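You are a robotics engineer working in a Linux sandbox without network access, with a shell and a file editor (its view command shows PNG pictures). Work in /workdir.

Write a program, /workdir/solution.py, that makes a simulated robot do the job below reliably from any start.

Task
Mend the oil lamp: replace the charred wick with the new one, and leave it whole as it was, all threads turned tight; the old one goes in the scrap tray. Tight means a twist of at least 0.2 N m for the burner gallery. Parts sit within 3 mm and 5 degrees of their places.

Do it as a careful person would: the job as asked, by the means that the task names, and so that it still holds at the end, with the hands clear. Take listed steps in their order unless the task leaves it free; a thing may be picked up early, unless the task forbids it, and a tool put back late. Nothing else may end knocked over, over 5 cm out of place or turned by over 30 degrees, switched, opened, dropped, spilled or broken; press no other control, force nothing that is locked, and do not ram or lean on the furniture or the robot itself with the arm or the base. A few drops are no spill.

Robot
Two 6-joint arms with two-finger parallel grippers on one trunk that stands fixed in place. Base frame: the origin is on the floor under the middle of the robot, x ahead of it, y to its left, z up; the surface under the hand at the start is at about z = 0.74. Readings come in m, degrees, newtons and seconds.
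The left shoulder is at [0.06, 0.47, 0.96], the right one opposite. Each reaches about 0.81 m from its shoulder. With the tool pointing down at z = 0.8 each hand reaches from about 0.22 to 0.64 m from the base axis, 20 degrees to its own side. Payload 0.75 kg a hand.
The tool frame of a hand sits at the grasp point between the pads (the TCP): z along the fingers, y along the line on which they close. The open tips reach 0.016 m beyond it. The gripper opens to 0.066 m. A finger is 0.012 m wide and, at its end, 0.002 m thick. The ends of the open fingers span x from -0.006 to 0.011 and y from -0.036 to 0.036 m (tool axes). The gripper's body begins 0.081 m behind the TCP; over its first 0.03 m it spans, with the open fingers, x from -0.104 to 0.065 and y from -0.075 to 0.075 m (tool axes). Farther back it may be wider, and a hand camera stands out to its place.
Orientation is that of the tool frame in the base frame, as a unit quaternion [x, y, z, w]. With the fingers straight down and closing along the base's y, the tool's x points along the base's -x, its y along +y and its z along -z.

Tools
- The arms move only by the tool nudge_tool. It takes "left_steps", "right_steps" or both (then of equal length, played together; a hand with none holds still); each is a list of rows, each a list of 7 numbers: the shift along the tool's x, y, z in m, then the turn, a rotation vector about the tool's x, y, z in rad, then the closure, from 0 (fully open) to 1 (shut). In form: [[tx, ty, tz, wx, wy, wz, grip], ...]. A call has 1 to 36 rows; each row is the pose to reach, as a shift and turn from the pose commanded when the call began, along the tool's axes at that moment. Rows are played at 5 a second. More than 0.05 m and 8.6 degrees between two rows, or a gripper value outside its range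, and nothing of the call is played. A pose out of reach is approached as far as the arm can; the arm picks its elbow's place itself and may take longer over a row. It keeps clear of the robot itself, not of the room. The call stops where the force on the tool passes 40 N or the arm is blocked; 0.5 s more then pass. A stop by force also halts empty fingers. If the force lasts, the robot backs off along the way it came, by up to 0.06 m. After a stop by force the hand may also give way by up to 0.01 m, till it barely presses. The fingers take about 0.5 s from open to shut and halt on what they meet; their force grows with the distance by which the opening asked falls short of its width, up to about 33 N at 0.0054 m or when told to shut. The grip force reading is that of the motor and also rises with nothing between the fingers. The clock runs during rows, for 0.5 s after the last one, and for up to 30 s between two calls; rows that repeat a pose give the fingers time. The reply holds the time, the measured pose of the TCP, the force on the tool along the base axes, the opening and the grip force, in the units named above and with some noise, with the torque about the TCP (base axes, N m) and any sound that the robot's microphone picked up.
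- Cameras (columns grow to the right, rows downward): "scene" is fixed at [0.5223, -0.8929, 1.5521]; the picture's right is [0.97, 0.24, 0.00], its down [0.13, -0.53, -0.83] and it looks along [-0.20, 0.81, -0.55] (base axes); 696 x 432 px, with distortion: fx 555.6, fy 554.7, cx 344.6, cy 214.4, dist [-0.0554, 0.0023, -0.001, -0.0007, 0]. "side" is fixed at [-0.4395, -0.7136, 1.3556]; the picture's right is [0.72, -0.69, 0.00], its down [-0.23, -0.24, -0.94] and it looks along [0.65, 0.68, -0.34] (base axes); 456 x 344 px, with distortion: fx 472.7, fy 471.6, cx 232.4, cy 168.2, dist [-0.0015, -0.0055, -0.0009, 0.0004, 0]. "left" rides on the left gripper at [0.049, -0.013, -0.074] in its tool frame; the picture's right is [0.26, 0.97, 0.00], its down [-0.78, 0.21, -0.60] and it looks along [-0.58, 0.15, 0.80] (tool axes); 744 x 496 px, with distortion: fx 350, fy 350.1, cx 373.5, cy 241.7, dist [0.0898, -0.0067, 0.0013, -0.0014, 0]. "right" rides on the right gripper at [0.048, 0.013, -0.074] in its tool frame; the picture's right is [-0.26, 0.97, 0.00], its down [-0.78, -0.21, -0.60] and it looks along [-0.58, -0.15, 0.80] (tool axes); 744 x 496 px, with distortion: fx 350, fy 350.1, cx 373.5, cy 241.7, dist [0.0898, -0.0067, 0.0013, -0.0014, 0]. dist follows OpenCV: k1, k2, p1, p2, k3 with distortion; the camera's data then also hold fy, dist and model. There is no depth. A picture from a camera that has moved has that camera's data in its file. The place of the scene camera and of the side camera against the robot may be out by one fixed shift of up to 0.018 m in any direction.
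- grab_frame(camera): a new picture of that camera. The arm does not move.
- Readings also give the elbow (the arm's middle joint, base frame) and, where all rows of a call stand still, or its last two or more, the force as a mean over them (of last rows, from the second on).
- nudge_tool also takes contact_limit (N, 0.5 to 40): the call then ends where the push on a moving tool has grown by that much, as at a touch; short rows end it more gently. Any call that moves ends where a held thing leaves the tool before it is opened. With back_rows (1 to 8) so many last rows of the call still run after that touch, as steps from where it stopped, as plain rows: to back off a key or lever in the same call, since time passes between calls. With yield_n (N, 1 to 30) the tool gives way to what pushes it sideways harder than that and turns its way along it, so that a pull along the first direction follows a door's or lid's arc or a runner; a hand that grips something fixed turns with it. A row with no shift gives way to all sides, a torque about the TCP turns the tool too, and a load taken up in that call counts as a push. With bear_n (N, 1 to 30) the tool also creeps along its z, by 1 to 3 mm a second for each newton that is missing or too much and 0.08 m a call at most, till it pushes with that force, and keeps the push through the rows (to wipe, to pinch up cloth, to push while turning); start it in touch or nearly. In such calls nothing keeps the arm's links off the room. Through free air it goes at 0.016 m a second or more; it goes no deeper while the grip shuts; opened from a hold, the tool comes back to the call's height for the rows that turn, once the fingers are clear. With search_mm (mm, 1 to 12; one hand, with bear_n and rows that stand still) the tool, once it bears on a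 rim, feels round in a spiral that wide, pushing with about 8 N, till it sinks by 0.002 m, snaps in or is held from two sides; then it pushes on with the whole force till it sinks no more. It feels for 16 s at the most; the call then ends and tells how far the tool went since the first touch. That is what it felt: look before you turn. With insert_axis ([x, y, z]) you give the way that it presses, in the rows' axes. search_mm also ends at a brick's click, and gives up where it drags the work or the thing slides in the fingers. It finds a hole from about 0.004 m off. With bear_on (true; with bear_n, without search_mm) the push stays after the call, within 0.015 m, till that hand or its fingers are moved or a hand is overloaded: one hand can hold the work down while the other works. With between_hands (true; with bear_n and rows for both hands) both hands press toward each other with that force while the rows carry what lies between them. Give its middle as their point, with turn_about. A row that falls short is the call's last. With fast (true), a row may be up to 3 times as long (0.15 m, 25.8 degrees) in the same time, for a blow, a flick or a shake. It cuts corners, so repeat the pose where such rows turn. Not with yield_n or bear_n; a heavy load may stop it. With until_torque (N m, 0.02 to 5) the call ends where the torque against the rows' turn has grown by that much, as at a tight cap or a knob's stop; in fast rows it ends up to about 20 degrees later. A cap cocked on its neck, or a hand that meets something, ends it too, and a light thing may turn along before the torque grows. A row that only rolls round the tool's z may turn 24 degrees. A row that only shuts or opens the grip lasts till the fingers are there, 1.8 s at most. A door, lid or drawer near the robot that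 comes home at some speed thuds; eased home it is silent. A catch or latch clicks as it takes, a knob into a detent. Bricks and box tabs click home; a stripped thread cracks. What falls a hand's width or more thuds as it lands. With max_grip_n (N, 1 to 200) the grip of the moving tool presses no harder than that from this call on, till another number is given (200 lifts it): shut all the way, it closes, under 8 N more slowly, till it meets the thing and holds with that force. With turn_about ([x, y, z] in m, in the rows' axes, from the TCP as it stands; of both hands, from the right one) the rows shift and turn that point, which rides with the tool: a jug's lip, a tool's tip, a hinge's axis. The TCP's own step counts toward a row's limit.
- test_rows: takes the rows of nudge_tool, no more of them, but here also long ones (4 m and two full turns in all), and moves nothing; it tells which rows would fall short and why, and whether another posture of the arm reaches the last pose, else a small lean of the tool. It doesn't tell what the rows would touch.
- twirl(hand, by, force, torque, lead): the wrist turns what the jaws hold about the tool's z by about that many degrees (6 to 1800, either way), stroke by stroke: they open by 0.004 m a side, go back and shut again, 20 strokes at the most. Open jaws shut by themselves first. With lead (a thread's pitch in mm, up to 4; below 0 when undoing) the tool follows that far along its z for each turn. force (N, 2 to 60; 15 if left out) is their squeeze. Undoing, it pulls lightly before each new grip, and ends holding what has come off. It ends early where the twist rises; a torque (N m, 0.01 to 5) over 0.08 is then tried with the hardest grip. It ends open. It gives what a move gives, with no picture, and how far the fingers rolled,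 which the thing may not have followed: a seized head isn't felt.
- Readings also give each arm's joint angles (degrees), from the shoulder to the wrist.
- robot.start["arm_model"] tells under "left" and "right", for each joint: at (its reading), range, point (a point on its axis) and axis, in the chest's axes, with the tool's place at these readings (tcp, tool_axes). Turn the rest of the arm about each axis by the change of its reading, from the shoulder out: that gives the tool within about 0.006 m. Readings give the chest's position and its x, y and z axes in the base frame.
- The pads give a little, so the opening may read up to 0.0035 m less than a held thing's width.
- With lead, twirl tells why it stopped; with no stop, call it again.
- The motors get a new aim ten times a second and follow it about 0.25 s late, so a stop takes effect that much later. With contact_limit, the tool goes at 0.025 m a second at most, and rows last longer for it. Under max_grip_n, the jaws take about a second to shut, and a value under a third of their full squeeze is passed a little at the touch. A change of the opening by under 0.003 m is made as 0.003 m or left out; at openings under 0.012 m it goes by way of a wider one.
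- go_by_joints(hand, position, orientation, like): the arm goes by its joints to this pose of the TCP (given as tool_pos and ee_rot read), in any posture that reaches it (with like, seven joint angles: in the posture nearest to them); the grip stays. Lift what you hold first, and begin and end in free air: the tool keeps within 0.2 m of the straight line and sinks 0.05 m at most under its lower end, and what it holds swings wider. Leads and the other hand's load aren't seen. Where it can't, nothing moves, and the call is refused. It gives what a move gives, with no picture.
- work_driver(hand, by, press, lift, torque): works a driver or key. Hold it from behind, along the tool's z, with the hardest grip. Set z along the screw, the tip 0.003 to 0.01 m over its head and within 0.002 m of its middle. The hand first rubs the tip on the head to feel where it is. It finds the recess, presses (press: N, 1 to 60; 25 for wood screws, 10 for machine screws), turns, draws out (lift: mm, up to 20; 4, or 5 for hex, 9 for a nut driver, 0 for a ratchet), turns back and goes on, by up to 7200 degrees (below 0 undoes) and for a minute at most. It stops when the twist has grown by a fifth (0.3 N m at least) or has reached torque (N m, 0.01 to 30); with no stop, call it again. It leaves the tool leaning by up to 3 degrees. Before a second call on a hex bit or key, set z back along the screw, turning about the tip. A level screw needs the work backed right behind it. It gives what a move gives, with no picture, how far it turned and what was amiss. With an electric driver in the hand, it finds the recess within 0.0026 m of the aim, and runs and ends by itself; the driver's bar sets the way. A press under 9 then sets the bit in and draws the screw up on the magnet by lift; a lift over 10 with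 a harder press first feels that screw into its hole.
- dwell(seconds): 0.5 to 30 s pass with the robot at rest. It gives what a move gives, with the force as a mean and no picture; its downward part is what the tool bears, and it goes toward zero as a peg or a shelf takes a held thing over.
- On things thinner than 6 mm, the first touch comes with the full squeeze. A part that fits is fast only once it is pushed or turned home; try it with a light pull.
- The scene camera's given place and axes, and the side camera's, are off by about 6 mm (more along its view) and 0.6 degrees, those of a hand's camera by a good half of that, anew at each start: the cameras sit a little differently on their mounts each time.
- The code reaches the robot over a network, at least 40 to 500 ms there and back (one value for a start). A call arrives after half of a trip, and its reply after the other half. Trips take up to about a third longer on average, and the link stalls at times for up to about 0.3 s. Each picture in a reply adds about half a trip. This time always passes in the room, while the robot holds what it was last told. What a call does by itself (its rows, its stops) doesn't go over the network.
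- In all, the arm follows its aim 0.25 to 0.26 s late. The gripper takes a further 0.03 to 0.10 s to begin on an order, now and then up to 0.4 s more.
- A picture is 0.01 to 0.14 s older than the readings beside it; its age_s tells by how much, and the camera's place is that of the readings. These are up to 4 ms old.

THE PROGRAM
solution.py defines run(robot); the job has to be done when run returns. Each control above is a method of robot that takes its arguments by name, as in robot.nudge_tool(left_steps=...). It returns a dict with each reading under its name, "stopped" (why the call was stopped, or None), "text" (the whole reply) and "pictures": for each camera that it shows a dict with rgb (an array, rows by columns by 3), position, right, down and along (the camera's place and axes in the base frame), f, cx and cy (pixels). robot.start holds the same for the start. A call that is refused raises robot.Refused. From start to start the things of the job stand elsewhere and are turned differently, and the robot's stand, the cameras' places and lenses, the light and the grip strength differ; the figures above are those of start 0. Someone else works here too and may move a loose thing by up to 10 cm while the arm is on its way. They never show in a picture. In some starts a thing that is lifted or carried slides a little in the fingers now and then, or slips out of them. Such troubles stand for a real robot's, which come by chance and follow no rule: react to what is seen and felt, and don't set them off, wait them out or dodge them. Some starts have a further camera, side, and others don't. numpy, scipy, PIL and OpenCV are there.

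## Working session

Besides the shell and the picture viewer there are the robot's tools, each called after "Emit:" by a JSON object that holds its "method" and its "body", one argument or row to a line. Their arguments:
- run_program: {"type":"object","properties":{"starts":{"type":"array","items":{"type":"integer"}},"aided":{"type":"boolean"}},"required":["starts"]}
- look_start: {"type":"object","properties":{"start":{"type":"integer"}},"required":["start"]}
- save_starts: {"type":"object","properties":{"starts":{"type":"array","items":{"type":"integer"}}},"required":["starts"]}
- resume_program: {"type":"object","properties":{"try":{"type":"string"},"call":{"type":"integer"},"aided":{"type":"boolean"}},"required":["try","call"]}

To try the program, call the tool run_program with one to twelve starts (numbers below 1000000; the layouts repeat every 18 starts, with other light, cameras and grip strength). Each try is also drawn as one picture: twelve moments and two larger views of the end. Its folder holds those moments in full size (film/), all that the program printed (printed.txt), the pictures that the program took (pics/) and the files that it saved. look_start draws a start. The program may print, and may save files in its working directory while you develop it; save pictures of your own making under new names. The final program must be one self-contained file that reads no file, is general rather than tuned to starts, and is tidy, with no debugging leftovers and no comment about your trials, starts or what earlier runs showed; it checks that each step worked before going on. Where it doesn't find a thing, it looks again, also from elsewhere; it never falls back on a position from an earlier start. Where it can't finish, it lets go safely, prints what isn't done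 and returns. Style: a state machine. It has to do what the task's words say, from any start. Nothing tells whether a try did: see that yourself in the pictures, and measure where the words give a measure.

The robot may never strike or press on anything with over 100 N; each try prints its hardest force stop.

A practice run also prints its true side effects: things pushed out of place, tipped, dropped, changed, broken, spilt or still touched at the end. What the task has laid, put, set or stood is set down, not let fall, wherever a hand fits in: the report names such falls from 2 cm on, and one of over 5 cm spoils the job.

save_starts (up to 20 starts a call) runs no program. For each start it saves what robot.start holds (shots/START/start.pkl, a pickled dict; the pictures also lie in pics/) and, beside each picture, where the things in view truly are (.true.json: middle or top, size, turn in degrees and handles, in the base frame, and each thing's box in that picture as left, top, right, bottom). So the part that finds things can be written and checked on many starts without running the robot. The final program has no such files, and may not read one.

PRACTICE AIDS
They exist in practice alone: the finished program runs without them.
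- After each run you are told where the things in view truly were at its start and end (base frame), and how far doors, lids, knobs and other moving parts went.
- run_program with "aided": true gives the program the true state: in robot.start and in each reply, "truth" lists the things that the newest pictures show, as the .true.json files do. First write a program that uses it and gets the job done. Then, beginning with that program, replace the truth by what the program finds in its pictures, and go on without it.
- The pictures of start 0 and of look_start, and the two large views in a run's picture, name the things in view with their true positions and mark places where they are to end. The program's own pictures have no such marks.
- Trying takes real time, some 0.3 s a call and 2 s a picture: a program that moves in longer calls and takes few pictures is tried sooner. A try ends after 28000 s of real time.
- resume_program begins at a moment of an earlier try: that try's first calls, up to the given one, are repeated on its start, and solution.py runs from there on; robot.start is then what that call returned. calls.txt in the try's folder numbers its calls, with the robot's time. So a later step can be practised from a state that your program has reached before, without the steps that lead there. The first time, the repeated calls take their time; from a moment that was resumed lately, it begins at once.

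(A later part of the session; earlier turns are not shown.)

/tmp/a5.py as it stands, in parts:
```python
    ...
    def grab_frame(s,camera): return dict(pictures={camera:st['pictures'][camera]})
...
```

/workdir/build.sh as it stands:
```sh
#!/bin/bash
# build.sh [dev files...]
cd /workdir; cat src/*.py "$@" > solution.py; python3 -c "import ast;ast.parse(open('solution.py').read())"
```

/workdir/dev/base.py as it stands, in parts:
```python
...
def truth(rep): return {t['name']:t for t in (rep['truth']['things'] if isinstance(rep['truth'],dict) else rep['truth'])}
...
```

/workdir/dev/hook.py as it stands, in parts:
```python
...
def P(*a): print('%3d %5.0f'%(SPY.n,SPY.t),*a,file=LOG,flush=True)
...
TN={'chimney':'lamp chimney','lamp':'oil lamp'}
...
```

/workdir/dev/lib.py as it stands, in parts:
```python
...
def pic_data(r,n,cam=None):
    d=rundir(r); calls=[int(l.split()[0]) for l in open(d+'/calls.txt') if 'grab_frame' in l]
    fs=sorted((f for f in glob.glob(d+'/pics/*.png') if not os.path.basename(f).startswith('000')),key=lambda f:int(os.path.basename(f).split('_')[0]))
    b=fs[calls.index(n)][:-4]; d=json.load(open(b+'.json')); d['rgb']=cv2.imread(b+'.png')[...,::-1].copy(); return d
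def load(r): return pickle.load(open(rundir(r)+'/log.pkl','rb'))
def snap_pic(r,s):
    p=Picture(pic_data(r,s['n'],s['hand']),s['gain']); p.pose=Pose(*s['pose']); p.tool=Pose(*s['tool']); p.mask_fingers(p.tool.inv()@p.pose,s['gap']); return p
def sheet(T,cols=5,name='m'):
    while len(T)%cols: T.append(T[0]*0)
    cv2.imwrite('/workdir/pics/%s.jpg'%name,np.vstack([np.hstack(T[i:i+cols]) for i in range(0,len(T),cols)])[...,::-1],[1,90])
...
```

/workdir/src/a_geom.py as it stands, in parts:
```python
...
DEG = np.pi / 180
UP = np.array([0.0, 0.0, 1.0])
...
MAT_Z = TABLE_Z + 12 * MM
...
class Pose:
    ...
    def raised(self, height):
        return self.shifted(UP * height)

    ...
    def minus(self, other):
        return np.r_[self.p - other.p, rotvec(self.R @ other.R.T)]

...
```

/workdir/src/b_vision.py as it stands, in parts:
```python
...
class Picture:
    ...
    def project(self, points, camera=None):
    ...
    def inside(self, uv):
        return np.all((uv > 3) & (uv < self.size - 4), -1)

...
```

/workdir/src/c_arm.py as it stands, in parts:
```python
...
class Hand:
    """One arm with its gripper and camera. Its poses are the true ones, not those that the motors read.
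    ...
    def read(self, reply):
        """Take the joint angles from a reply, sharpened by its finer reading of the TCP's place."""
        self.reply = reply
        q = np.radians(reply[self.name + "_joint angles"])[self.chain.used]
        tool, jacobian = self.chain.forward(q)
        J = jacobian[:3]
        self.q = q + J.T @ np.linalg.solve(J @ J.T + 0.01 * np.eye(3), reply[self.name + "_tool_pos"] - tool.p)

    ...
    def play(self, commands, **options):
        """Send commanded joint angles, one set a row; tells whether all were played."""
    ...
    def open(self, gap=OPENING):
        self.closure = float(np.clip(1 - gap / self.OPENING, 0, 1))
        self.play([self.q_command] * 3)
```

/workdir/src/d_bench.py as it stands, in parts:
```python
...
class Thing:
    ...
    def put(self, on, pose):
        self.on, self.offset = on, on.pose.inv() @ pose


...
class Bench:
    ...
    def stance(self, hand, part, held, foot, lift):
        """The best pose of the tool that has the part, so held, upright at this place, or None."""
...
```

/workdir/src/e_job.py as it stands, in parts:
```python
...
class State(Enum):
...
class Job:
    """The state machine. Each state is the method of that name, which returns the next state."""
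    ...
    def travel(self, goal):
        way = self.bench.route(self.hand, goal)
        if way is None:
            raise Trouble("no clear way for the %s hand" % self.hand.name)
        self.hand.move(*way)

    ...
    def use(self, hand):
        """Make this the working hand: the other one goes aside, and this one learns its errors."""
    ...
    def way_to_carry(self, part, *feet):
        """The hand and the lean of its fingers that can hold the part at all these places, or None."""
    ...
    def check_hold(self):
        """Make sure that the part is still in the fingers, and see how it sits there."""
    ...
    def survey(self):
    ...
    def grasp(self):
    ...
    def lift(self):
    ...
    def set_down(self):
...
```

```bash
cd /workdir && cat > dev/slides.py <<'E'
exec(open('/workdir/dev/lib.py').read())
import re
for d in sorted(glob.glob('/workdir/runs/01[4569]_start*')):
    out=[]
    for l in open(d+'/log.txt'):
        m=re.match(r'\s*(\d+)\s+(\d+)\s+fit (.*) q (\S+) d \[(.*?)\] axis \[(.*?)\].*in tool \[(.*?)\]',l)
        if m and float(m[4])>0.55:
            dd=np.array(m[5].split(),float); ax=np.array(m[6].split(),float)
            if abs(dd[2])>2.5 or np.hypot(*ax)>3.5: out.append('%s:%s dz%.0f ax%.0f'%(m[1],m[3].split()[-1],dd[2],np.hypot(*ax)))
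        if 'left the tool' in l and '[nudge' in l: out.append('DROP@'+l.split()[0])
    print(os.path.basename(d),list(dict.fromkeys(out)))
E
python3 dev/slides.py
```

```text
014_start0 []
015_start1 ['27:chimney dz-3 ax0', '163:wick dz-4 ax0']
015_start2 []
015_start3 []
015_start4 []
015_start5 []
015_start6 []
016_start1 []
016_start14 []
016_start2 ['134:tube dz-3 ax1']
016_start4 ['88:gallery dz3 ax0', '88:gallery dz3 ax1']
016_start5 []
016_start6 ['98:gallery dz6 ax1', '283:tube dz3 ax1']
016_start7 []
016_start8 []
019_start10 []
019_start11 ['98:gallery dz3 ax0', '296:gallery dz-4 ax0', '296:gallery dz-4 ax1']
019_start12 ['29:chimney dz-9 ax1', 'DROP@30']
019_start13 ['195:wick dz0 ax30']
019_start15 ['DROP@25']
019_start16 ['124:spreader dz3 ax1', '154:tube dz-3 ax1', '236:tube dz-3 ax1', '437:tube dz-3 ax1', '500:tube dz-3 ax1']
019_start17 []
019_start19 ['145:tube dz-3 ax0', 'DROP@359']
019_start2 ['DROP@29']
019_start20 []
019_start7 []
019_start9 []
```

```bash
cd /workdir && cat > dev/x2.py <<'E'

RESUME=('019_start15',21)
VAR='nomax'
def _shut(h,force=200):
    h.closure=1.0
    if VAR=='nomax': h.play([h.q_command]*6)
    else: h.play([h.q_command]*6,max_grip_n=200)
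    P('shut',h.gap,h.reply['left_finger_force'])
Hand.shut=_shut
def _stop(self): raise SystemExit
Job.recover=_stop
_rel=Job.release
def _r(self,*a):
    _rel(self,*a); print('released ok'); raise SystemExit
Job.release=_r
E
./build.sh dev/hook.py dev/x2.py
```

```text
(no output)
```

Emit:
{"method": "resume_program", "body": {
  "try": "019_start15",
  "call": 21,
  "aided": true
}}

```text
start 15: the program ran to its end; ended at 61 s after 5 calls; force stops 0; side effects: lamp chimney is still touched; picture: runs/020_start15/film.png
truly, at the start (base frame, m): new wick middle [0.359, -0.021, 0.772], turned -134.0 degrees; wick tube middle [0.36, 0.125, 0.862], turned -90.0 degrees; flame spreader middle [0.36, 0.125, 0.882], turned -90.0 degrees; lamp chimney middle [0.36, 0.125, 0.926], turned -90.0 degrees; burner gallery middle [0.36, 0.125, 0.856], turned -90.0 degrees; charred wick middle [0.36, 0.125, 0.864], turned -90.0 degrees; lamp scrap top [0.39, -0.125, 0.756], turned -90.0 degrees; oil lamp middle [0.36, 0.125, 0.816], turned -90.0 degrees; scrap tray middle [0.39, -0.125, 0.761], turned -90.0 degrees; parts board middle [0.32, 0.125, 0.746], turned -90.0 degrees; leaflet middle [0.587, 0.146, 0.873], turned -90.0 degrees
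truly, at the end (base frame, m): new wick middle [0.359, -0.021, 0.772], turned -134.0 degrees; wick tube middle [0.36, 0.125, 0.862], turned -90.0 degrees; flame spreader middle [0.36, 0.125, 0.882], turned -90.0 degrees; lamp chimney middle [0.36, 0.125, 0.948], turned -95.0 degrees; burner gallery middle [0.36, 0.125, 0.856], turned -90.0 degrees; charred wick middle [0.36, 0.125, 0.864], turned -90.0 degrees; lamp scrap top [0.39, -0.125, 0.756], turned -90.0 degrees; oil lamp middle [0.36, 0.125, 0.816], turned -90.0 degrees; parts board middle [0.32, 0.125, 0.746], turned -90.0 degrees; leaflet middle [0.587, 0.146, 0.873], turned -90.0 degrees; scrap tray middle [0.39, -0.125, 0.761], turned -90.0 degrees
lift: the chimney has left the fingers
calls 26 time 61.0 cpu 6
```

```bash
cd /workdir && W=220 dev/lg 020_start15 21 40; python3 - <<'E'
exec(open('/workdir/dev/lib.py').read())
for r in ('020_start15','019_start15'):
    S,L,st=load(r)
    for i,(k,kw,rep) in enumerate(L[21:26],22):
        print(r,i,k,{a:b for a,b in kw.items() if not a.endswith('steps')},len(kw.get('left_steps',[])),rep['time'],rep['left_finger_gap'],rep['left_finger_force'],rep['left_tool_pos'],rep['stopped'])
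E
```

```text
 21 48 go z 223.0 off [0.16 -0.13 -0.63] 0.02 W [0.72 -0.50 1.94 0.12 0.06 0.02] gap 56.1 
 21 48 lower -> False
 22 56 shut 0.0377 32.3
 22 56 == lift chimney left lean 0 -> mat
 23 57 go z 221.2 off [0.00 0.00 0.00] 0.00 W [0.10 -1.00 0.90 -0.01 0.02 -0.02] gap 37.7 
 24 58 go z 224.6 off [-0.37 0.43 -0.60] 0.20 W [0.68 -0.69 -3.11 -0.08 -0.02 -0.02] gap 37.7 
 25 61 go z 278.2 off [-0.64 0.30 -0.49] 0.04 W [-1.89 1.96 -3.38 -0.12 -0.08 -0.01] gap 34.3 
 25 61 !! Trouble('the chimney has left the fingers')
 26 61 WHERE [('new wick', 359, -21, 772, 0), ('wick tube', 360, 125, 862, 0), ('flame spreader', 360, 125, 882, 0), ('lamp chimney', 360, 125, 948, 1), ('burner gallery', 360, 125, 856, 0), ('charred wick', 360, 125, 86
020_start15 22 nudge_tool {} 6 55.6 0.0377 32.3 [0.3628, 0.1269, 0.9736] None
020_start15 23 nudge_tool {} 2 56.7 0.0377 32.1 [0.3628, 0.1269, 0.9736] None
020_start15 24 nudge_tool {} 5 58.4 0.0377 32.5 [0.3629, 0.1275, 0.977] None
020_start15 25 nudge_tool {} 10 61.0 0.0343 32.0 [0.3628, 0.1281, 1.0306] NoneTraceback (most recent call last):
  File "<stdin>", line 5, in <module>
KeyError: 'time'
```

```bash
cd /workdir && W=160 dev/lg 019_start19 360 420 | grep -v "^[0-9]* [0-9]* fit\|go z" | head -50; python3 - <<'E'
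exec(open('/workdir/dev/lib.py').read())
S,L,st=load('019_start19')
T=[pic_data('019_start19',360)['rgb']]
c=np.array([0.413,0.513,0.766])
best=[]
for s in S:
    if s['n']>360:
        p=snap_pic('019_start19',s); uv=p.project(c[None])[0]
        if p.inside(uv[None])[0]: best.append((s['n'],uv.round()))
print(best)
T+=[pic_data('019_start19',n)['rgb'][::-1,::-1] for n,_ in best[:3]]
T=[cv2.resize(t,(744,496)) for t in T]
sheet(T,2)
E
```

```text
360 696 WHERE [('new wick', 356, 130, 864, 0), ('wick tube', 356, 130, 862, 0), ('flame spreader', 356, 131, 882, 0), ('lamp chimney', 413, 513, 766, 101), ('bu
360 696 == recover chimney left lean 0 -> lamp
364 704 == search chimney left lean 0 -> lamp
366 706 cal ok mat 99/103 lamp 136/149 sur 2 dlamp [0.00 -0.71] local [-0.02 -0.23 -0.20] lamp-mat [37.03 4.74] n 1 err 
366 706 spot chimney False False
368 710 cal ok mat 71/71 lamp 108/110 sur 3 dlamp [0.07 0.22] local [0.20 -0.12 0.16] lamp-mat [37.14 4.95] n 1 err 
368 710 spot chimney False False
370 714 cal ok mat 122/128 lamp 119/119 sur 0 dlamp [0.02 0.02] local [-0.03 -0.11 -0.09] lamp-mat [37.15 4.93] n 1 err 
370 714 spot chimney False False
372 720 cal ok mat 145/145 lamp 0/0 sur 1 dlamp [0.04 -0.00] local [0.02 0.18 -0.02] lamp-mat [37.19 4.99] n 1 err 
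372 720 spot chimney False False
374 724 cal ok mat 133/157 lamp 83/108 sur 1 dlamp [-0.05 0.05] local [-0.14 -0.00 0.05] lamp-mat [37.15 5.02] n 1 err 
374 724 spot chimney False False
376 728 cal ok mat 154/159 lamp 157/158 sur 1 dlamp [0.02 -0.04] local [-0.08 -0.07 -0.09] lamp-mat [37.17 4.98] n 1 err 
376 728 spot chimney False False
378 732 cal ok mat 114/119 lamp 52/52 sur 0 dlamp [-0.01 -0.00] local [0.03 -0.03 -0.08] lamp-mat [37.16 4.96] n 1 err 
378 732 spot chimney False False
380 738 cal ok mat 147/147 lamp 85/85 sur 2 dlamp [-0.09 0.16] local [0.12 -0.21 0.06] lamp-mat [37.13 5.12] n 1 err 
380 738 spot chimney False False
382 745 cal ok mat 98/102 lamp 32/33 sur 0 dlamp [0.01 0.01] local [0.05 -0.06 -0.05] lamp-mat [37.13 5.08] n 1 err 
382 745 spot chimney False False
384 750 cal ok mat 149/167 lamp 194/220 sur 0 dlamp [-0.04 -0.01] local [-0.05 0.12 0.03] lamp-mat [37.12 5.08] n 1 err 
384 750 spot chimney False False
386 756 cal ok mat 117/118 lamp 96/97 sur 1 dlamp [0.01 -0.02] local [0.10 0.02 -0.19] lamp-mat [37.10 5.05] n 1 err 
386 756 spot chimney False False
388 759 cal ok mat 109/111 lamp 0/0 sur 0 dlamp [0.01 0.02] local [0.11 0.04 0.05] lamp-mat [37.10 5.05] n 1 err 
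388 759 spot chimney False False
390 763 cal ok mat 106/109 lamp 108/108 sur 0 dlamp [-0.02 0.00] local [-0.04 0.06 -0.09] lamp-mat [37.10 5.06] n 1 err 
390 763 spot chimney False False
392 770 cal ok mat 124/124 lamp 148/148 sur 2 dlamp [0.04 -0.02] local [0.08 0.24 -0.02] lamp-mat [37.11 5.07] n 1 err 
392 770 spot chimney False False
394 773 cal ok mat 118/118 lamp 202/223 sur 0 dlamp [-0.02 0.01] local [0.05 -0.14 -0.04] lamp-mat [37.10 5.08] n 1 err 
394 773 spot chimney False False
396 778 cal ok mat 109/110 lamp 219/221 sur 1 dlamp [-0.00 -0.01] local [-0.04 -0.16 -0.10] lamp-mat [37.10 5.07] n 1 err 
396 778 spot chimney False False
398 782 cal ok mat 108/112 lamp 77/78 sur 0 dlamp [0.01 0.01] local [-0.03 0.03 0.06] lamp-mat [37.10 5.08] n 1 err 
398 782 spot chimney False False
400 788 cal ok mat 132/134 lamp 210/215 sur 2 dlamp [-0.04 0.04] local [0.18 -0.02 0.14] lamp-mat [37.08 5.12] n 1 err 
400 788 spot chimney False False
402 795 cal ok mat 88/95 lamp 0/0 sur 0 dlamp [0.00 0.01] local [0.01 -0.07 -0.01] lamp-mat [37.08 5.11] n 1 err 
402 795 spot chimney False False
404 801 cal ok mat 84/91 lamp 208/225 sur 0 dlamp [-0.01 -0.02] local [0.05 0.05 0.00] lamp-mat [37.08 5.11] n 1 err 
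404 801 spot chimney False False
406 805 cal ok mat 185/192 lamp 132/133 sur 1 dlamp [0.02 0.02] local [-0.15 -0.13 0.01] lamp-mat [37.09 5.12] n 1 err 
406 805 spot chimney False False
408 809 cal ok mat 99/99 lamp 107/107 sur 0 dlamp [-0.01 0.00] local [-0.01 -0.09 -0.02] lamp-mat [37.08 5.12] n 1 err 
408 809 spot chimney False False
410 813 cal ok mat 173/206 lamp 252/258 sur 1 dlamp [0.02 -0.01] local [-0.04 -0.17 -0.06] lamp-mat [37.08 5.11] n 1 err 
410 813 spot chimney False False
412 819 cal ok mat 121/122 lamp 0/0 sur 2 dlamp [0.04 0.02] local [-0.18 0.20 0.05] lamp-mat [37.08 5.12] n 1 err 
[(366, array([ 660.00,   90.00])), (370, array([ 657.00,  146.00])), (378, array([ 602.00,  177.00])), (382, array([ 469.00,  229.00])), (386, array([ 548.00,  227.00])), (388, array([ 591.00,  181.00])), (390, array([ 524.00,  267.00])), (396, array([ 635.00,  245.00])), (398, array([ 483.00,  269.00])), (402, array([ 376.00,  257.00])), (422, array([ 551.00,  152.00])), (431, array([ 658.00,   87.00])), (435, array([ 656.00,  146.00])), (443, array([ 600.00,  178.00])), (447, array([ 468.00,  230.00])), (451, array([ 547.00,  228.00])), (453, array([ 592.00,  180.00])), (455, array([ 525.00,  268.00])), (461, array([ 635.00,  245.00])), (463, array([ 485.00,  270.00])), (467, array([ 375.00,  257.00])), (487, array([ 551.00,  152.00])), (496, array([ 656.00,   86.00])), (500, array([ 655.00,  147.00])), (508, array([ 602.00,  176.00])), (512, array([ 468.00,  229.00])), (516, array([ 548.00,  229.00])), (518, array([ 592.00,  181.00])), (520, array([ 523.00,  265.00])), (526, array([ 634.00,  245.00])), (528, array([ 484.00,  269.00])), (532, array([ 374.00,  256.00])), (552, array([ 551.00,  150.00])), (561, array([ 654.00,   87.00])), (565, array([ 655.00,  148.00])), (573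, array([ 597.00,  178.00])), (577, array([ 469.00,  230.00])), (581, array([ 549.00,  228.00])), (583, array([ 594.00,  179.00])), (585, array([ 520.00,  266.00])), (591, array([ 632.00,  246.00])), (593, array([ 483.00,  270.00])), (597, array([ 372.00,  259.00])), (617, array([ 552.00,  150.00])), (626, array([ 659.00,   85.00])), (630, array([ 654.00,  148.00])), (638, array([ 601.00,  178.00])), (642, array([ 469.00,  230.00])), (646, array([ 546.00,  227.00])), (648, array([ 592.00,  179.00])), (650, array([ 524.00,  266.00])), (656, array([ 634.00,  245.00])), (658, array([ 483.00,  269.00])), (662, array([ 375.00,  257.00])), (682, array([ 552.00,  153.00]))]
```

View /workdir/pics/m.jpg

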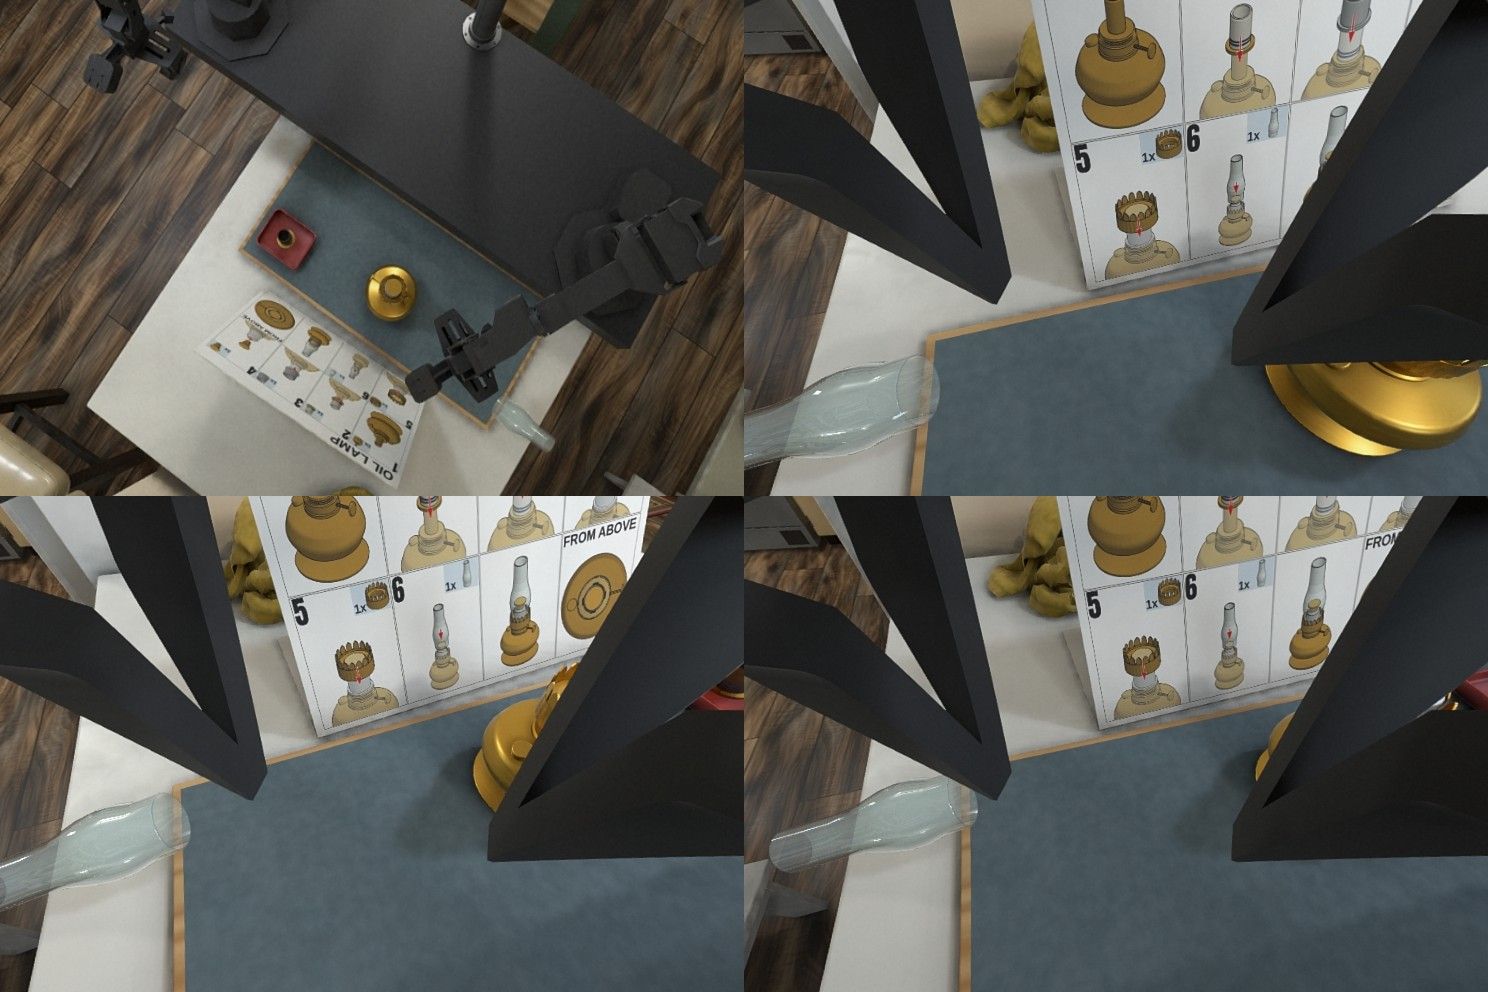

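```bash
cd /workdir
cat > dev/x3.py <<'E'

def _exp(self):
    b=self.bench
    self.survey()
    for part in (b.new_wick,b.chimney):
        try:
            self.part=part; self.goal=b.mat
            for _ in range(3):
                h,self.lean=self.way_to_carry(part,part.pose.p); self.use(h)
                if self.grasp() is State.LIFT: break
            self.lift(); home=part.pose.p*[1,1,0]+UP*MAT_Z; t0=SPY.t; out=[]
            spots=[b.lamp.pose.p+[-0.03,0.15,0],b.lamp.pose.p+[-0.03,-0.12,0]]
            for i in range(10):
                pose=b.stance(h,part,part.offset,spots[i%2],0.1)
                if pose is None: continue
                self.travel(pose.raised(0.06)); before=part.offset; self.check_hold()
                d=(part.offset.p-before.p)*1e3; out.append('%.0f/%.0f'%(d[2],np.linalg.norm(part.offset.minus(before)[3:])/DEG))
            print(part.name,'ok %.0fs'%(SPY.t-t0),*out)
            if part is b.new_wick: self.set_down()
        except Trouble as e:
            SPY.dwell(seconds=3); SPY.grab_frame(camera='scene'); t=SPY.truth[TN.get(part.name,part.name)]
            print(part.name,'TROUBLE call',SPY.n,str(e)[:80],t['centre'],t['tilt'],locals().get('out'))
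            if part.on is h: part.put(b.mat,Pose(np.r_[t['centre'][:2],MAT_Z]))
            h.open()
Job.run=_exp
E
./build.sh dev/hook.py dev/x3.py
```

```text
(no output)
```

Emit:
{"method": "run_program", "body": {
  "starts": [0,1,2,3,4,7,9,12,13,15,19,20],
  "aided": true
}}

```text
start 0: the program ran to its end; ended at 157 s after 58 calls; force stops 0; side effects: lamp chimney is still touched; picture: runs/021_start0/film.png
truly, at the start (base frame, m): new wick middle [0.366, 0.013, 0.772], turned 107.0 degrees; wick tube middle [0.36, 0.125, 0.862], turned -90.0 degrees; flame spreader middle [0.36, 0.125, 0.882], turned -90.0 degrees; lamp chimney middle [0.36, 0.125, 0.926], turned -90.0 degrees; burner gallery middle [0.36, 0.125, 0.856], turned -90.0 degrees; charred wick middle [0.36, 0.125, 0.864], turned -90.0 degrees; lamp scrap top [0.39, -0.125, 0.756], turned -90.0 degrees; oil lamp middle [0.36, 0.125, 0.816], turned -90.0 degrees; scrap tray middle [0.39, -0.125, 0.761], turned -90.0 degrees; leaflet middle [0.589, 0.157, 0.873], turned -89.0 degrees; parts board middle [0.32, 0.125, 0.746], turned -90.0 degrees
truly, at the end (base frame, m): new wick middle [0.366, 0.013, 0.772], turned 107.0 degrees; wick tube middle [0.36, 0.125, 0.862], turned -90.0 degrees; flame spreader middle [0.36, 0.125, 0.882], turned -90.0 degrees; lamp chimney middle [0.328, 0.008, 0.878], turned -102.0 degrees; burner gallery middle [0.36, 0.125, 0.856], turned -90.0 degrees; charred wick middle [0.36, 0.125, 0.864], turned -90.0 degrees; lamp scrap top [0.39, -0.125, 0.756], turned -90.0 degrees; oil lamp middle [0.36, 0.125, 0.816], turned -90.0 degrees; parts board middle [0.32, 0.125, 0.746], turned -90.0 degrees; scrap tray middle [0.39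, -0.125, 0.761], turned -90.0 degrees; leaflet middle [0.589, 0.157, 0.873], turned -89.0 degrees
new wick TROUBLE call 23 no clear way for the left hand [0.366, 0.013, 0.787] 0 []
chimney ok 74s -0/0 0/0 -0/0 0/0 -0/0 0/0 -0/0 0/0 -0/0 0/0
calls 58 time 156.2 cpu 19

start 1: the program ran to its end; ended at 184 s after 62 calls; force stops 0; side effects: lamp chimney is still touched; picture: runs/021_start1/film.png
truly, at the start (base frame, m): new wick middle [0.387, -0.025, 0.772], turned -8.0 degrees; wick tube middle [0.36, 0.125, 0.862], turned -90.0 degrees; flame spreader middle [0.36, 0.125, 0.882], turned -90.0 degrees; lamp chimney middle [0.36, 0.125, 0.926], turned -90.0 degrees; burner gallery middle [0.36, 0.125, 0.856], turned -90.0 degrees; charred wick middle [0.36, 0.125, 0.864], turned -90.0 degrees; lamp scrap top [0.39, -0.125, 0.756], turned -90.0 degrees; oil lamp middle [0.36, 0.125, 0.816], turned -90.0 degrees; scrap tray middle [0.39, -0.125, 0.761], turned -90.0 degrees; parts board middle [0.32, 0.125, 0.746], turned -90.0 degrees; leaflet middle [0.589, 0.104, 0.873], turned -88.0 degrees
truly, at the end (base frame, m): new wick middle [0.305, -0.011, 0.772], turned 5.0 degrees; wick tube middle [0.36, 0.125, 0.862], turned -90.0 degrees; flame spreader middle [0.36, 0.125, 0.882], turned -90.0 degrees; lamp chimney middle [0.328, 0.005, 0.874], turned -106.0 degrees; burner gallery middle [0.36, 0.125, 0.856], turned -90.0 degrees; charred wick middle [0.36, 0.125, 0.864], turned -90.0 degrees; lamp scrap top [0.39, -0.125, 0.756], turned -90.0 degrees; oil lamp middle [0.36, 0.125, 0.816], turned -90.0 degrees; parts board middle [0.32, 0.125, 0.746], turned -90.0 degrees; scrap tray middle [0.39, -0.125, 0.761], turned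 -90.0 degrees; leaflet middle [0.589, 0.104, 0.873], turned -88.0 degrees
new wick TROUBLE call 28 the new wick is not where it was [0.305, -0.011, 0.772] 0 None
chimney ok 78s -0/0 2/0 4/0 -0/0 -0/0 0/0 -0/0 0/0 0/0 5/0
calls 62 time 183.4 cpu 24

start 2: the program ran to its end; ended at 261 s after 96 calls; force stops 0; side effects: lamp chimney is still touched; picture: runs/021_start2/film.png
truly, at the start (base frame, m): new wick middle [0.287, -0.009, 0.772], turned -116.0 degrees; wick tube middle [0.36, 0.125, 0.862], turned -90.0 degrees; flame spreader middle [0.36, 0.125, 0.882], turned -90.0 degrees; lamp chimney middle [0.36, 0.125, 0.926], turned -90.0 degrees; burner gallery middle [0.36, 0.125, 0.856], turned -90.0 degrees; charred wick middle [0.36, 0.125, 0.864], turned -90.0 degrees; lamp scrap top [0.39, -0.125, 0.756], turned -90.0 degrees; oil lamp middle [0.36, 0.125, 0.816], turned -90.0 degrees; scrap tray middle [0.39, -0.125, 0.761], turned -90.0 degrees; parts board middle [0.32, 0.125, 0.746], turned -90.0 degrees; leaflet middle [0.595, 0.06, 0.873], turned -89.0 degrees
truly, at the end (base frame, m): new wick middle [0.331, 0.005, 0.772], turned -65.0 degrees; wick tube middle [0.36, 0.125, 0.862], turned -90.0 degrees; flame spreader middle [0.36, 0.125, 0.882], turned -90.0 degrees; lamp chimney middle [0.33, 0.006, 0.876], turned -105.0 degrees; burner gallery middle [0.36, 0.125, 0.856], turned -90.0 degrees; charred wick middle [0.36, 0.125, 0.864], turned -90.0 degrees; lamp scrap top [0.39, -0.125, 0.756], turned -90.0 degrees; oil lamp middle [0.36, 0.125, 0.816], turned -90.0 degrees; parts board middle [0.32, 0.125, 0.746], turned -90.0 degrees; scrap tray middle [0.39, -0.125, 0.761], turned -90.0 degrees;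 leaflet middle [0.595, 0.06, 0.873], turned -89.0 degrees
new wick ok 102s -0/0 0/0 -0/0 0/0 -0/0 0/0 -0/0 0/0 -0/0 0/0
new wick TROUBLE call 60 no clear way for the left hand [0.331, 0.005, 0.831] 0 ['-0/0', '0/0', '-0/0', '0/0', '-0/0', '0/0', '-0/0', '0/0', '-0/0', '0/0']
chimney ok 73s -0/0 5/0 3/0 0/0 0/0 7/0 -0/0 0/0 -0/0 7/0
calls 96 time 260.4 cpu 28

start 3: the program ran to its end; ended at 274 s after 96 calls; force stops 0; side effects: lamp chimney is still touched; picture: runs/021_start3/film.png
truly, at the start (base frame, m): new wick middle [0.318, 0.002, 0.772], turned 93.0 degrees; wick tube middle [0.36, 0.125, 0.862], turned -90.0 degrees; flame spreader middle [0.36, 0.125, 0.882], turned -90.0 degrees; lamp chimney middle [0.36, 0.125, 0.926], turned -90.0 degrees; burner gallery middle [0.36, 0.125, 0.856], turned -90.0 degrees; charred wick middle [0.36, 0.125, 0.864], turned -90.0 degrees; lamp scrap top [0.355, -0.096, 0.756], turned 178.0 degrees; oil lamp middle [0.36, 0.125, 0.816], turned -90.0 degrees; scrap tray middle [0.355, -0.096, 0.761], turned 178.0 degrees; parts board middle [0.32, 0.125, 0.746], turned -90.0 degrees; leaflet middle [0.597, 0.102, 0.873], turned -88.0 degrees
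truly, at the end (base frame, m): new wick middle [0.333, 0.012, 0.772], turned 109.0 degrees; wick tube middle [0.36, 0.125, 0.862], turned -90.0 degrees; flame spreader middle [0.36, 0.125, 0.882], turned -90.0 degrees; lamp chimney middle [0.327, 0.005, 0.875], turned -102.0 degrees; burner gallery middle [0.36, 0.125, 0.856], turned -90.0 degrees; charred wick middle [0.36, 0.125, 0.864], turned -90.0 degrees; lamp scrap top [0.355, -0.096, 0.756], turned 178.0 degrees; oil lamp middle [0.36, 0.125, 0.816], turned -90.0 degrees; scrap tray middle [0.355, -0.096, 0.761], turned 178.0 degrees; parts board middle [0.32, 0.125, 0.746], turned -90.0 degrees; leaflet middle [0.597, 0.102, 0.873], turned -88.0 degrees
new wick ok 106s 0/0 0/0 -0/0 0/0 -0/0 0/0 -0/0 -0/0 -0/0 0/0
new wick TROUBLE call 60 no clear way for the left hand [0.329, 0.007, 0.829] 1 ['0/0', '0/0', '-0/0', '0/0', '-0/0', '0/0', '-0/0', '-0/0', '-0/0', '0/0']
chimney ok 75s -0/0 0/0 -0/0 0/0 0/0 0/0 -0/0 0/0 -0/0 0/0
calls 96 time 273.4 cpu 30

start 4: the program ran to its end; ended at 72 s after 34 calls; force stops 0; side effects: none; picture: runs/021_start4/film.png
truly, at the start (base frame, m): new wick middle [0.392, 0.012, 0.772], turned -46.0 degrees; wick tube middle [0.46, 0.125, 0.862], turned -90.0 degrees; flame spreader middle [0.46, 0.125, 0.882], turned -90.0 degrees; lamp chimney middle [0.46, 0.125, 0.926], turned -90.0 degrees; burner gallery middle [0.46, 0.125, 0.856], turned -90.0 degrees; charred wick middle [0.46, 0.125, 0.864], turned -90.0 degrees; lamp scrap top [0.409, -0.086, 0.756], turned -171.0 degrees; scrap tray middle [0.409, -0.086, 0.761], turned -171.0 degrees; oil lamp middle [0.46, 0.125, 0.816], turned -90.0 degrees; parts board middle [0.42, 0.125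, 0.746], turned -90.0 degrees; leaflet middle [0.685, 0.136, 0.873], turned -90.0 degrees
truly, at the end (base frame, m): new wick middle [0.394, 0.009, 0.772], turned -46.0 degrees; wick tube middle [0.46, 0.125, 0.862], turned -90.0 degrees; flame spreader middle [0.46, 0.125, 0.882], turned -90.0 degrees; lamp chimney middle [0.46, 0.125, 0.926], turned -90.0 degrees; burner gallery middle [0.46, 0.125, 0.856], turned -90.0 degrees; charred wick middle [0.46, 0.125, 0.864], turned -90.0 degrees; lamp scrap top [0.409, -0.086, 0.756], turned -171.0 degrees; scrap tray middle [0.409, -0.086, 0.761], turned -171.0 degrees; parts board middle [0.42, 0.125, 0.746], turned -90.0 degrees; oil lamp middle [0.46, 0.125, 0.816], turned -90.0 degrees; leaflet middle [0.685, 0.136, 0.873], turned -90.0 degrees
new wick TROUBLE call 29 no clear way for the left hand [0.393, 0.011, 0.79] 0 []
chimney TROUBLE call 33 no clear way for the left hand [0.46, 0.125, 0.926] 0 []
calls 34 time 71.7 cpu 7

start 7: the program ran to its end; ended at 72 s after 38 calls; force stops 0; side effects: none; picture: runs/021_start7/film.png
truly, at the start (base frame, m): new wick middle [0.395, 0.001, 0.772], turned 20.0 degrees; wick tube middle [0.36, 0.125, 0.862], turned -90.0 degrees; flame spreader middle [0.36, 0.125, 0.882], turned -90.0 degrees; lamp chimney middle [0.36, 0.125, 0.926], turned -90.0 degrees; burner gallery middle [0.36, 0.125, 0.856], turned -90.0 degrees; charred wick middle [0.36, 0.125, 0.864], turned -90.0 degrees; lamp scrap top [0.39, -0.125, 0.756], turned -90.0 degrees; oil lamp middle [0.36, 0.125, 0.816], turned -90.0 degrees; scrap tray middle [0.39, -0.125, 0.761], turned -90.0 degrees; parts board middle [0.32, 0.125, 0.746], turned -90.0 degrees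; leaflet middle [0.595, 0.1, 0.873], turned -88.0 degrees
truly, at the end (base frame, m): new wick middle [0.398, -0.004, 0.772], turned 20.0 degrees; wick tube middle [0.36, 0.125, 0.862], turned -90.0 degrees; flame spreader middle [0.36, 0.125, 0.882], turned -90.0 degrees; lamp chimney middle [0.36, 0.125, 0.926], turned -90.0 degrees; burner gallery middle [0.36, 0.125, 0.856], turned -90.0 degrees; charred wick middle [0.36, 0.125, 0.864], turned -90.0 degrees; lamp scrap top [0.39, -0.125, 0.756], turned -90.0 degrees; scrap tray middle [0.39, -0.125, 0.761], turned -90.0 degrees; oil lamp middle [0.36, 0.125, 0.816], turned -90.0 degrees; parts board middle [0.32, 0.125, 0.746], turned -90.0 degrees; leaflet middle [0.595, 0.1, 0.873], turned -88.0 degrees
new wick TROUBLE call 33 no clear way for the left hand [0.397, -0.002, 0.791] 1 []
chimney TROUBLE call 37 no clear way for the left hand [0.36, 0.125, 0.926] 0 []
calls 38 time 72.0 cpu 7

start 9: the program ran to its end; ended at 218 s after 83 calls; force stops 0; side effects: lamp chimney is still touched; picture: runs/021_start9/film.png
truly, at the start (base frame, m): new wick middle [0.304, 0.014, 0.772], turned 165.0 degrees; wick tube middle [0.36, 0.125, 0.862], turned -90.0 degrees; flame spreader middle [0.36, 0.125, 0.882], turned -90.0 degrees; lamp chimney middle [0.36, 0.125, 0.926], turned -90.0 degrees; burner gallery middle [0.36, 0.125, 0.856], turned -90.0 degrees; charred wick middle [0.36, 0.125, 0.864], turned -90.0 degrees; lamp scrap top [0.355, -0.108, 0.756], turned -43.0 degrees; scrap tray middle [0.355, -0.108, 0.761], turned -43.0 degrees; oil lamp middle [0.36, 0.125, 0.816], turned -90.0 degrees; parts board middle [0.32, 0.125, 0.746], turned -90.0 degrees; leaflet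 middle [0.593, 0.09, 0.873], turned -91.0 degrees
truly, at the end (base frame, m): new wick middle [0.329, 0.274, 0.772], turned 174.0 degrees; wick tube middle [0.36, 0.125, 0.862], turned -90.0 degrees; flame spreader middle [0.36, 0.125, 0.882], turned -90.0 degrees; lamp chimney middle [0.329, 0.005, 0.879], turned -102.0 degrees; burner gallery middle [0.36, 0.125, 0.856], turned -90.0 degrees; charred wick middle [0.36, 0.125, 0.864], turned -90.0 degrees; lamp scrap top [0.355, -0.108, 0.756], turned -43.0 degrees; oil lamp middle [0.36, 0.125, 0.816], turned -90.0 degrees; scrap tray middle [0.355, -0.108, 0.761], turned -43.0 degrees; parts board middle [0.32, 0.125, 0.746], turned -90.0 degrees; leaflet middle [0.593, 0.09, 0.873], turned -91.0 degrees
new wick TROUBLE call 47 no clear way for the left hand [0.329, 0.274, 0.831] 0 ['0/0', '0/0', '2/0', '-0/0', '0/0']
chimney ok 75s -0/0 0/0 -0/0 -0/0 -0/0 -0/0 0/0 -0/0 0/0 -0/0
calls 83 time 218.0 cpu 24

start 12: the program ran to its end; ended at 276 s after 95 calls; force stops 0; side effects: lamp chimney is still touched; picture: runs/021_start12/film.png
truly, at the start (base frame, m): new wick middle [0.289, -0.011, 0.772], turned -152.0 degrees; wick tube middle [0.36, 0.125, 0.862], turned -90.0 degrees; flame spreader middle [0.36, 0.125, 0.882], turned -90.0 degrees; lamp chimney middle [0.36, 0.125, 0.926], turned -90.0 degrees; burner gallery middle [0.36, 0.125, 0.856], turned -90.0 degrees; charred wick middle [0.36, 0.125, 0.864], turned -90.0 degrees; lamp scrap top [0.39, -0.125, 0.756], turned -90.0 degrees; oil lamp middle [0.36, 0.125, 0.816], turned -90.0 degrees; scrap tray middle [0.39, -0.125, 0.761], turned -90.0 degrees; parts board middle [0.32, 0.125, 0.746], turned -90.0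 degrees; leaflet middle [0.589, 0.136, 0.873], turned -92.0 degrees
truly, at the end (base frame, m): new wick middle [0.329, 0.002, 0.772], turned -86.0 degrees; wick tube middle [0.36, 0.125, 0.862], turned -90.0 degrees; flame spreader middle [0.36, 0.125, 0.882], turned -90.0 degrees; lamp chimney middle [0.329, 0.004, 0.879], turned -104.0 degrees; burner gallery middle [0.36, 0.125, 0.856], turned -90.0 degrees; charred wick middle [0.36, 0.125, 0.864], turned -90.0 degrees; lamp scrap top [0.39, -0.125, 0.756], turned -90.0 degrees; oil lamp middle [0.36, 0.125, 0.816], turned -90.0 degrees; parts board middle [0.32, 0.125, 0.746], turned -90.0 degrees; scrap tray middle [0.39, -0.125, 0.761], turned -90.0 degrees; leaflet middle [0.589, 0.136, 0.873], turned -92.0 degrees
new wick ok 108s 0/0 0/0 0/0 0/0 -0/0 0/0 -0/0 0/0 -0/0 5/1
new wick TROUBLE call 58 no clear way for the left hand [0.331, 0.004, 0.827] 1 ['0/0', '0/0', '0/0', '0/0', '-0/0', '0/0', '-0/0', '0/0', '-0/0', '5/1']
chimney ok 77s -0/0 0/0 -0/0 0/0 5/0 -0/0 -0/0 0/0 -0/0 0/0
calls 95 time 275.6 cpu 30

start 13: the program ran to its end; ended at 160 s after 62 calls; force stops 0; side effects: lamp chimney is still touched; lamp chimney does not stay where it was left; picture: runs/021_start13/film.png
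truly, at the start (base frame, m): new wick middle [0.338, -0.011, 0.772], turned -99.0 degrees; wick tube middle [0.36, 0.125, 0.862], turned -90.0 degrees; flame spreader middle [0.36, 0.125, 0.882], turned -90.0 degrees; lamp chimney middle [0.36, 0.125, 0.926], turned -90.0 degrees; burner gallery middle [0.36, 0.125, 0.856], turned -90.0 degrees; charred wick middle [0.36, 0.125, 0.864], turned -90.0 degrees; lamp scrap top [0.39, -0.125, 0.756], turned -90.0 degrees; oil lamp middle [0.36, 0.125, 0.816], turned -90.0 degrees; scrap tray middle [0.39, -0.125, 0.761], turned -90.0 degrees; parts board middle [0.32, 0.125, 0.746], turned -90.0 degrees; leaflet middle [0.593, 0.177, 0.873], turned -92.0 degrees
truly, at the end (base frame, m): new wick middle [0.264, 0.034, 0.772], turned -103.0 degrees; wick tube middle [0.36, 0.125, 0.862], turned -90.0 degrees; flame spreader middle [0.36, 0.125, 0.882], turned -90.0 degrees; lamp chimney middle [0.331, 0.005, 0.881], turned -102.0 degrees; burner gallery middle [0.36, 0.125, 0.856], turned -90.0 degrees; charred wick middle [0.36, 0.125, 0.864], turned -90.0 degrees; lamp scrap top [0.39, -0.125, 0.756], turned -90.0 degrees; oil lamp middle [0.36, 0.125, 0.816], turned -90.0 degrees; parts board middle [0.32, 0.125, 0.746], turned -90.0 degrees; scrap tray middle [0.39, -0.125, 0.761], turned -90.0 degrees; leaflet middle [0.593, 0.177, 0.873], turned -92.0 degrees
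new wick TROUBLE call 28 the new wick is not in the fingers [0.264, 0.034, 0.772] 0 None
chimney ok 75s 0/0 -0/0 0/0 -0/0 -0/0 -0/0 0/0 -0/0 0/0 0/0
calls 62 time 160.1 cpu 18

start 15: the program ran to its end; ended at 163 s after 62 calls; force stops 0; side effects: lamp chimney is still touched; lamp chimney does not stay where it was left; picture: runs/021_start15/film.png
truly, at the start (base frame, m): new wick middle [0.359, -0.021, 0.772], turned -134.0 degrees; wick tube middle [0.36, 0.125, 0.862], turned -90.0 degrees; flame spreader middle [0.36, 0.125, 0.882], turned -90.0 degrees; lamp chimney middle [0.36, 0.125, 0.926], turned -90.0 degrees; burner gallery middle [0.36, 0.125, 0.856], turned -90.0 degrees; charred wick middle [0.36, 0.125, 0.864], turned -90.0 degrees; lamp scrap top [0.39, -0.125, 0.756], turned -90.0 degrees; oil lamp middle [0.36, 0.125, 0.816], turned -90.0 degrees; scrap tray middle [0.39, -0.125, 0.761], turned -90.0 degrees; parts board middle [0.32, 0.125, 0.746], turned -90.0 degrees; leaflet middle [0.587, 0.146, 0.873], turned -90.0 degrees
truly, at the end (base frame, m): new wick middle [0.362, -0.024, 0.772], turned -134.0 degrees; wick tube middle [0.36, 0.125, 0.862], turned -90.0 degrees; flame spreader middle [0.36, 0.125, 0.882], turned -90.0 degrees; lamp chimney middle [0.328, 0.004, 0.881], turned -101.0 degrees; burner gallery middle [0.36, 0.125, 0.856], turned -90.0 degrees; charred wick middle [0.36, 0.125, 0.864], turned -90.0 degrees; lamp scrap top [0.39, -0.125, 0.756], turned -90.0 degrees; oil lamp middle [0.36, 0.125, 0.816], turned -90.0 degrees; parts board middle [0.32, 0.125, 0.746], turned -90.0 degrees; scrap tray middle [0.39, -0.125, 0.761], turned -90.0 degrees; leaflet middle [0.587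, 0.146, 0.873], turned -90.0 degrees
new wick TROUBLE call 28 no clear way for the left hand [0.361, -0.022, 0.79] 1 []
chimney ok 77s 0/0 -0/0 0/0 -0/0 0/0 -0/0 0/0 -0/0 0/0 -0/0
calls 62 time 162.4 cpu 21

start 19: the program ran to its end; ended at 240 s after 95 calls; force stops 0; side effects: lamp chimney is still touched; picture: runs/021_start19/film.png
truly, at the start (base frame, m): new wick middle [0.387, -0.025, 0.772], turned -8.0 degrees; wick tube middle [0.36, 0.125, 0.862], turned -90.0 degrees; flame spreader middle [0.36, 0.125, 0.882], turned -90.0 degrees; lamp chimney middle [0.36, 0.125, 0.926], turned -90.0 degrees; burner gallery middle [0.36, 0.125, 0.856], turned -90.0 degrees; charred wick middle [0.36, 0.125, 0.864], turned -90.0 degrees; lamp scrap top [0.39, -0.125, 0.756], turned -90.0 degrees; oil lamp middle [0.36, 0.125, 0.816], turned -90.0 degrees; scrap tray middle [0.39, -0.125, 0.761], turned -90.0 degrees; parts board middle [0.32, 0.125, 0.746], turned -90.0 degrees; leaflet middle [0.589, 0.104, 0.873], turned -88.0 degrees
truly, at the end (base frame, m): new wick middle [0.409, -0.011, 0.772], turned -39.0 degrees; wick tube middle [0.36, 0.125, 0.862], turned -90.0 degrees; flame spreader middle [0.36, 0.125, 0.882], turned -90.0 degrees; lamp chimney middle [0.326, 0.005, 0.879], turned -105.0 degrees; burner gallery middle [0.36, 0.125, 0.856], turned -90.0 degrees; charred wick middle [0.36, 0.125, 0.864], turned -90.0 degrees; lamp scrap top [0.39, -0.125, 0.756], turned -90.0 degrees; oil lamp middle [0.36, 0.125, 0.816], turned -90.0 degrees; parts board middle [0.32, 0.125, 0.746], turned -90.0 degrees; scrap tray middle [0.39, -0.125, 0.761], turned -90.0 degrees; leaflet middle [0.589, 0.104, 0.873],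 turned -88.0 degrees
new wick ok 16s -0/0 -0/0 0/1 -0/0 0/0
chimney ok 76s 0/0 4/1 0/0 -0/0 -0/0 0/0 0/0 -0/0 -0/0 -0/0
calls 95 time 239.8 cpu 27

start 20: the program ran to its end; ended at 118 s after 51 calls; force stops 0; side effects: none; picture: runs/021_start20/film.png
truly, at the start (base frame, m): new wick middle [0.287, -0.009, 0.772], turned -116.0 degrees; wick tube middle [0.36, 0.125, 0.862], turned -90.0 degrees; flame spreader middle [0.36, 0.125, 0.882], turned -90.0 degrees; lamp chimney middle [0.36, 0.125, 0.926], turned -90.0 degrees; burner gallery middle [0.36, 0.125, 0.856], turned -90.0 degrees; charred wick middle [0.36, 0.125, 0.864], turned -90.0 degrees; lamp scrap top [0.39, -0.125, 0.756], turned -90.0 degrees; oil lamp middle [0.36, 0.125, 0.816], turned -90.0 degrees; scrap tray middle [0.39, -0.125, 0.761], turned -90.0 degrees; parts board middle [0.32, 0.125, 0.746], turned -90.0 degrees; leaflet middle [0.595, 0.06, 0.873], turned -89.0 degrees
truly, at the end (base frame, m): new wick middle [0.33, 0.001, 0.772], turned -66.0 degrees; wick tube middle [0.36, 0.125, 0.862], turned -90.0 degrees; flame spreader middle [0.36, 0.125, 0.882], turned -90.0 degrees; lamp chimney middle [0.36, 0.125, 0.926], turned -90.0 degrees; burner gallery middle [0.36, 0.125, 0.856], turned -90.0 degrees; charred wick middle [0.36, 0.125, 0.864], turned -90.0 degrees; lamp scrap top [0.39, -0.125, 0.756], turned -90.0 degrees; oil lamp middle [0.36, 0.125, 0.816], turned -90.0 degrees; scrap tray middle [0.39, -0.125, 0.761], turned -90.0 degrees; parts board middle [0.32, 0.125, 0.746], turned -90.0 degrees; leaflet middle [0.595, 0.06, 0.873], turned -89.0 degrees
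new wick TROUBLE call 43 no clear way for the left hand [0.33, 0.001, 0.991] 1 ['0/0', '0/0', '-0/0', '0/0']
chimney TROUBLE call 50 a pose is out of the left arm's reach [0.36, 0.125, 0.926] 0 ['0/0', '0/0', '-0/0', '0/0']
calls 51 time 118.2 cpu 12
```

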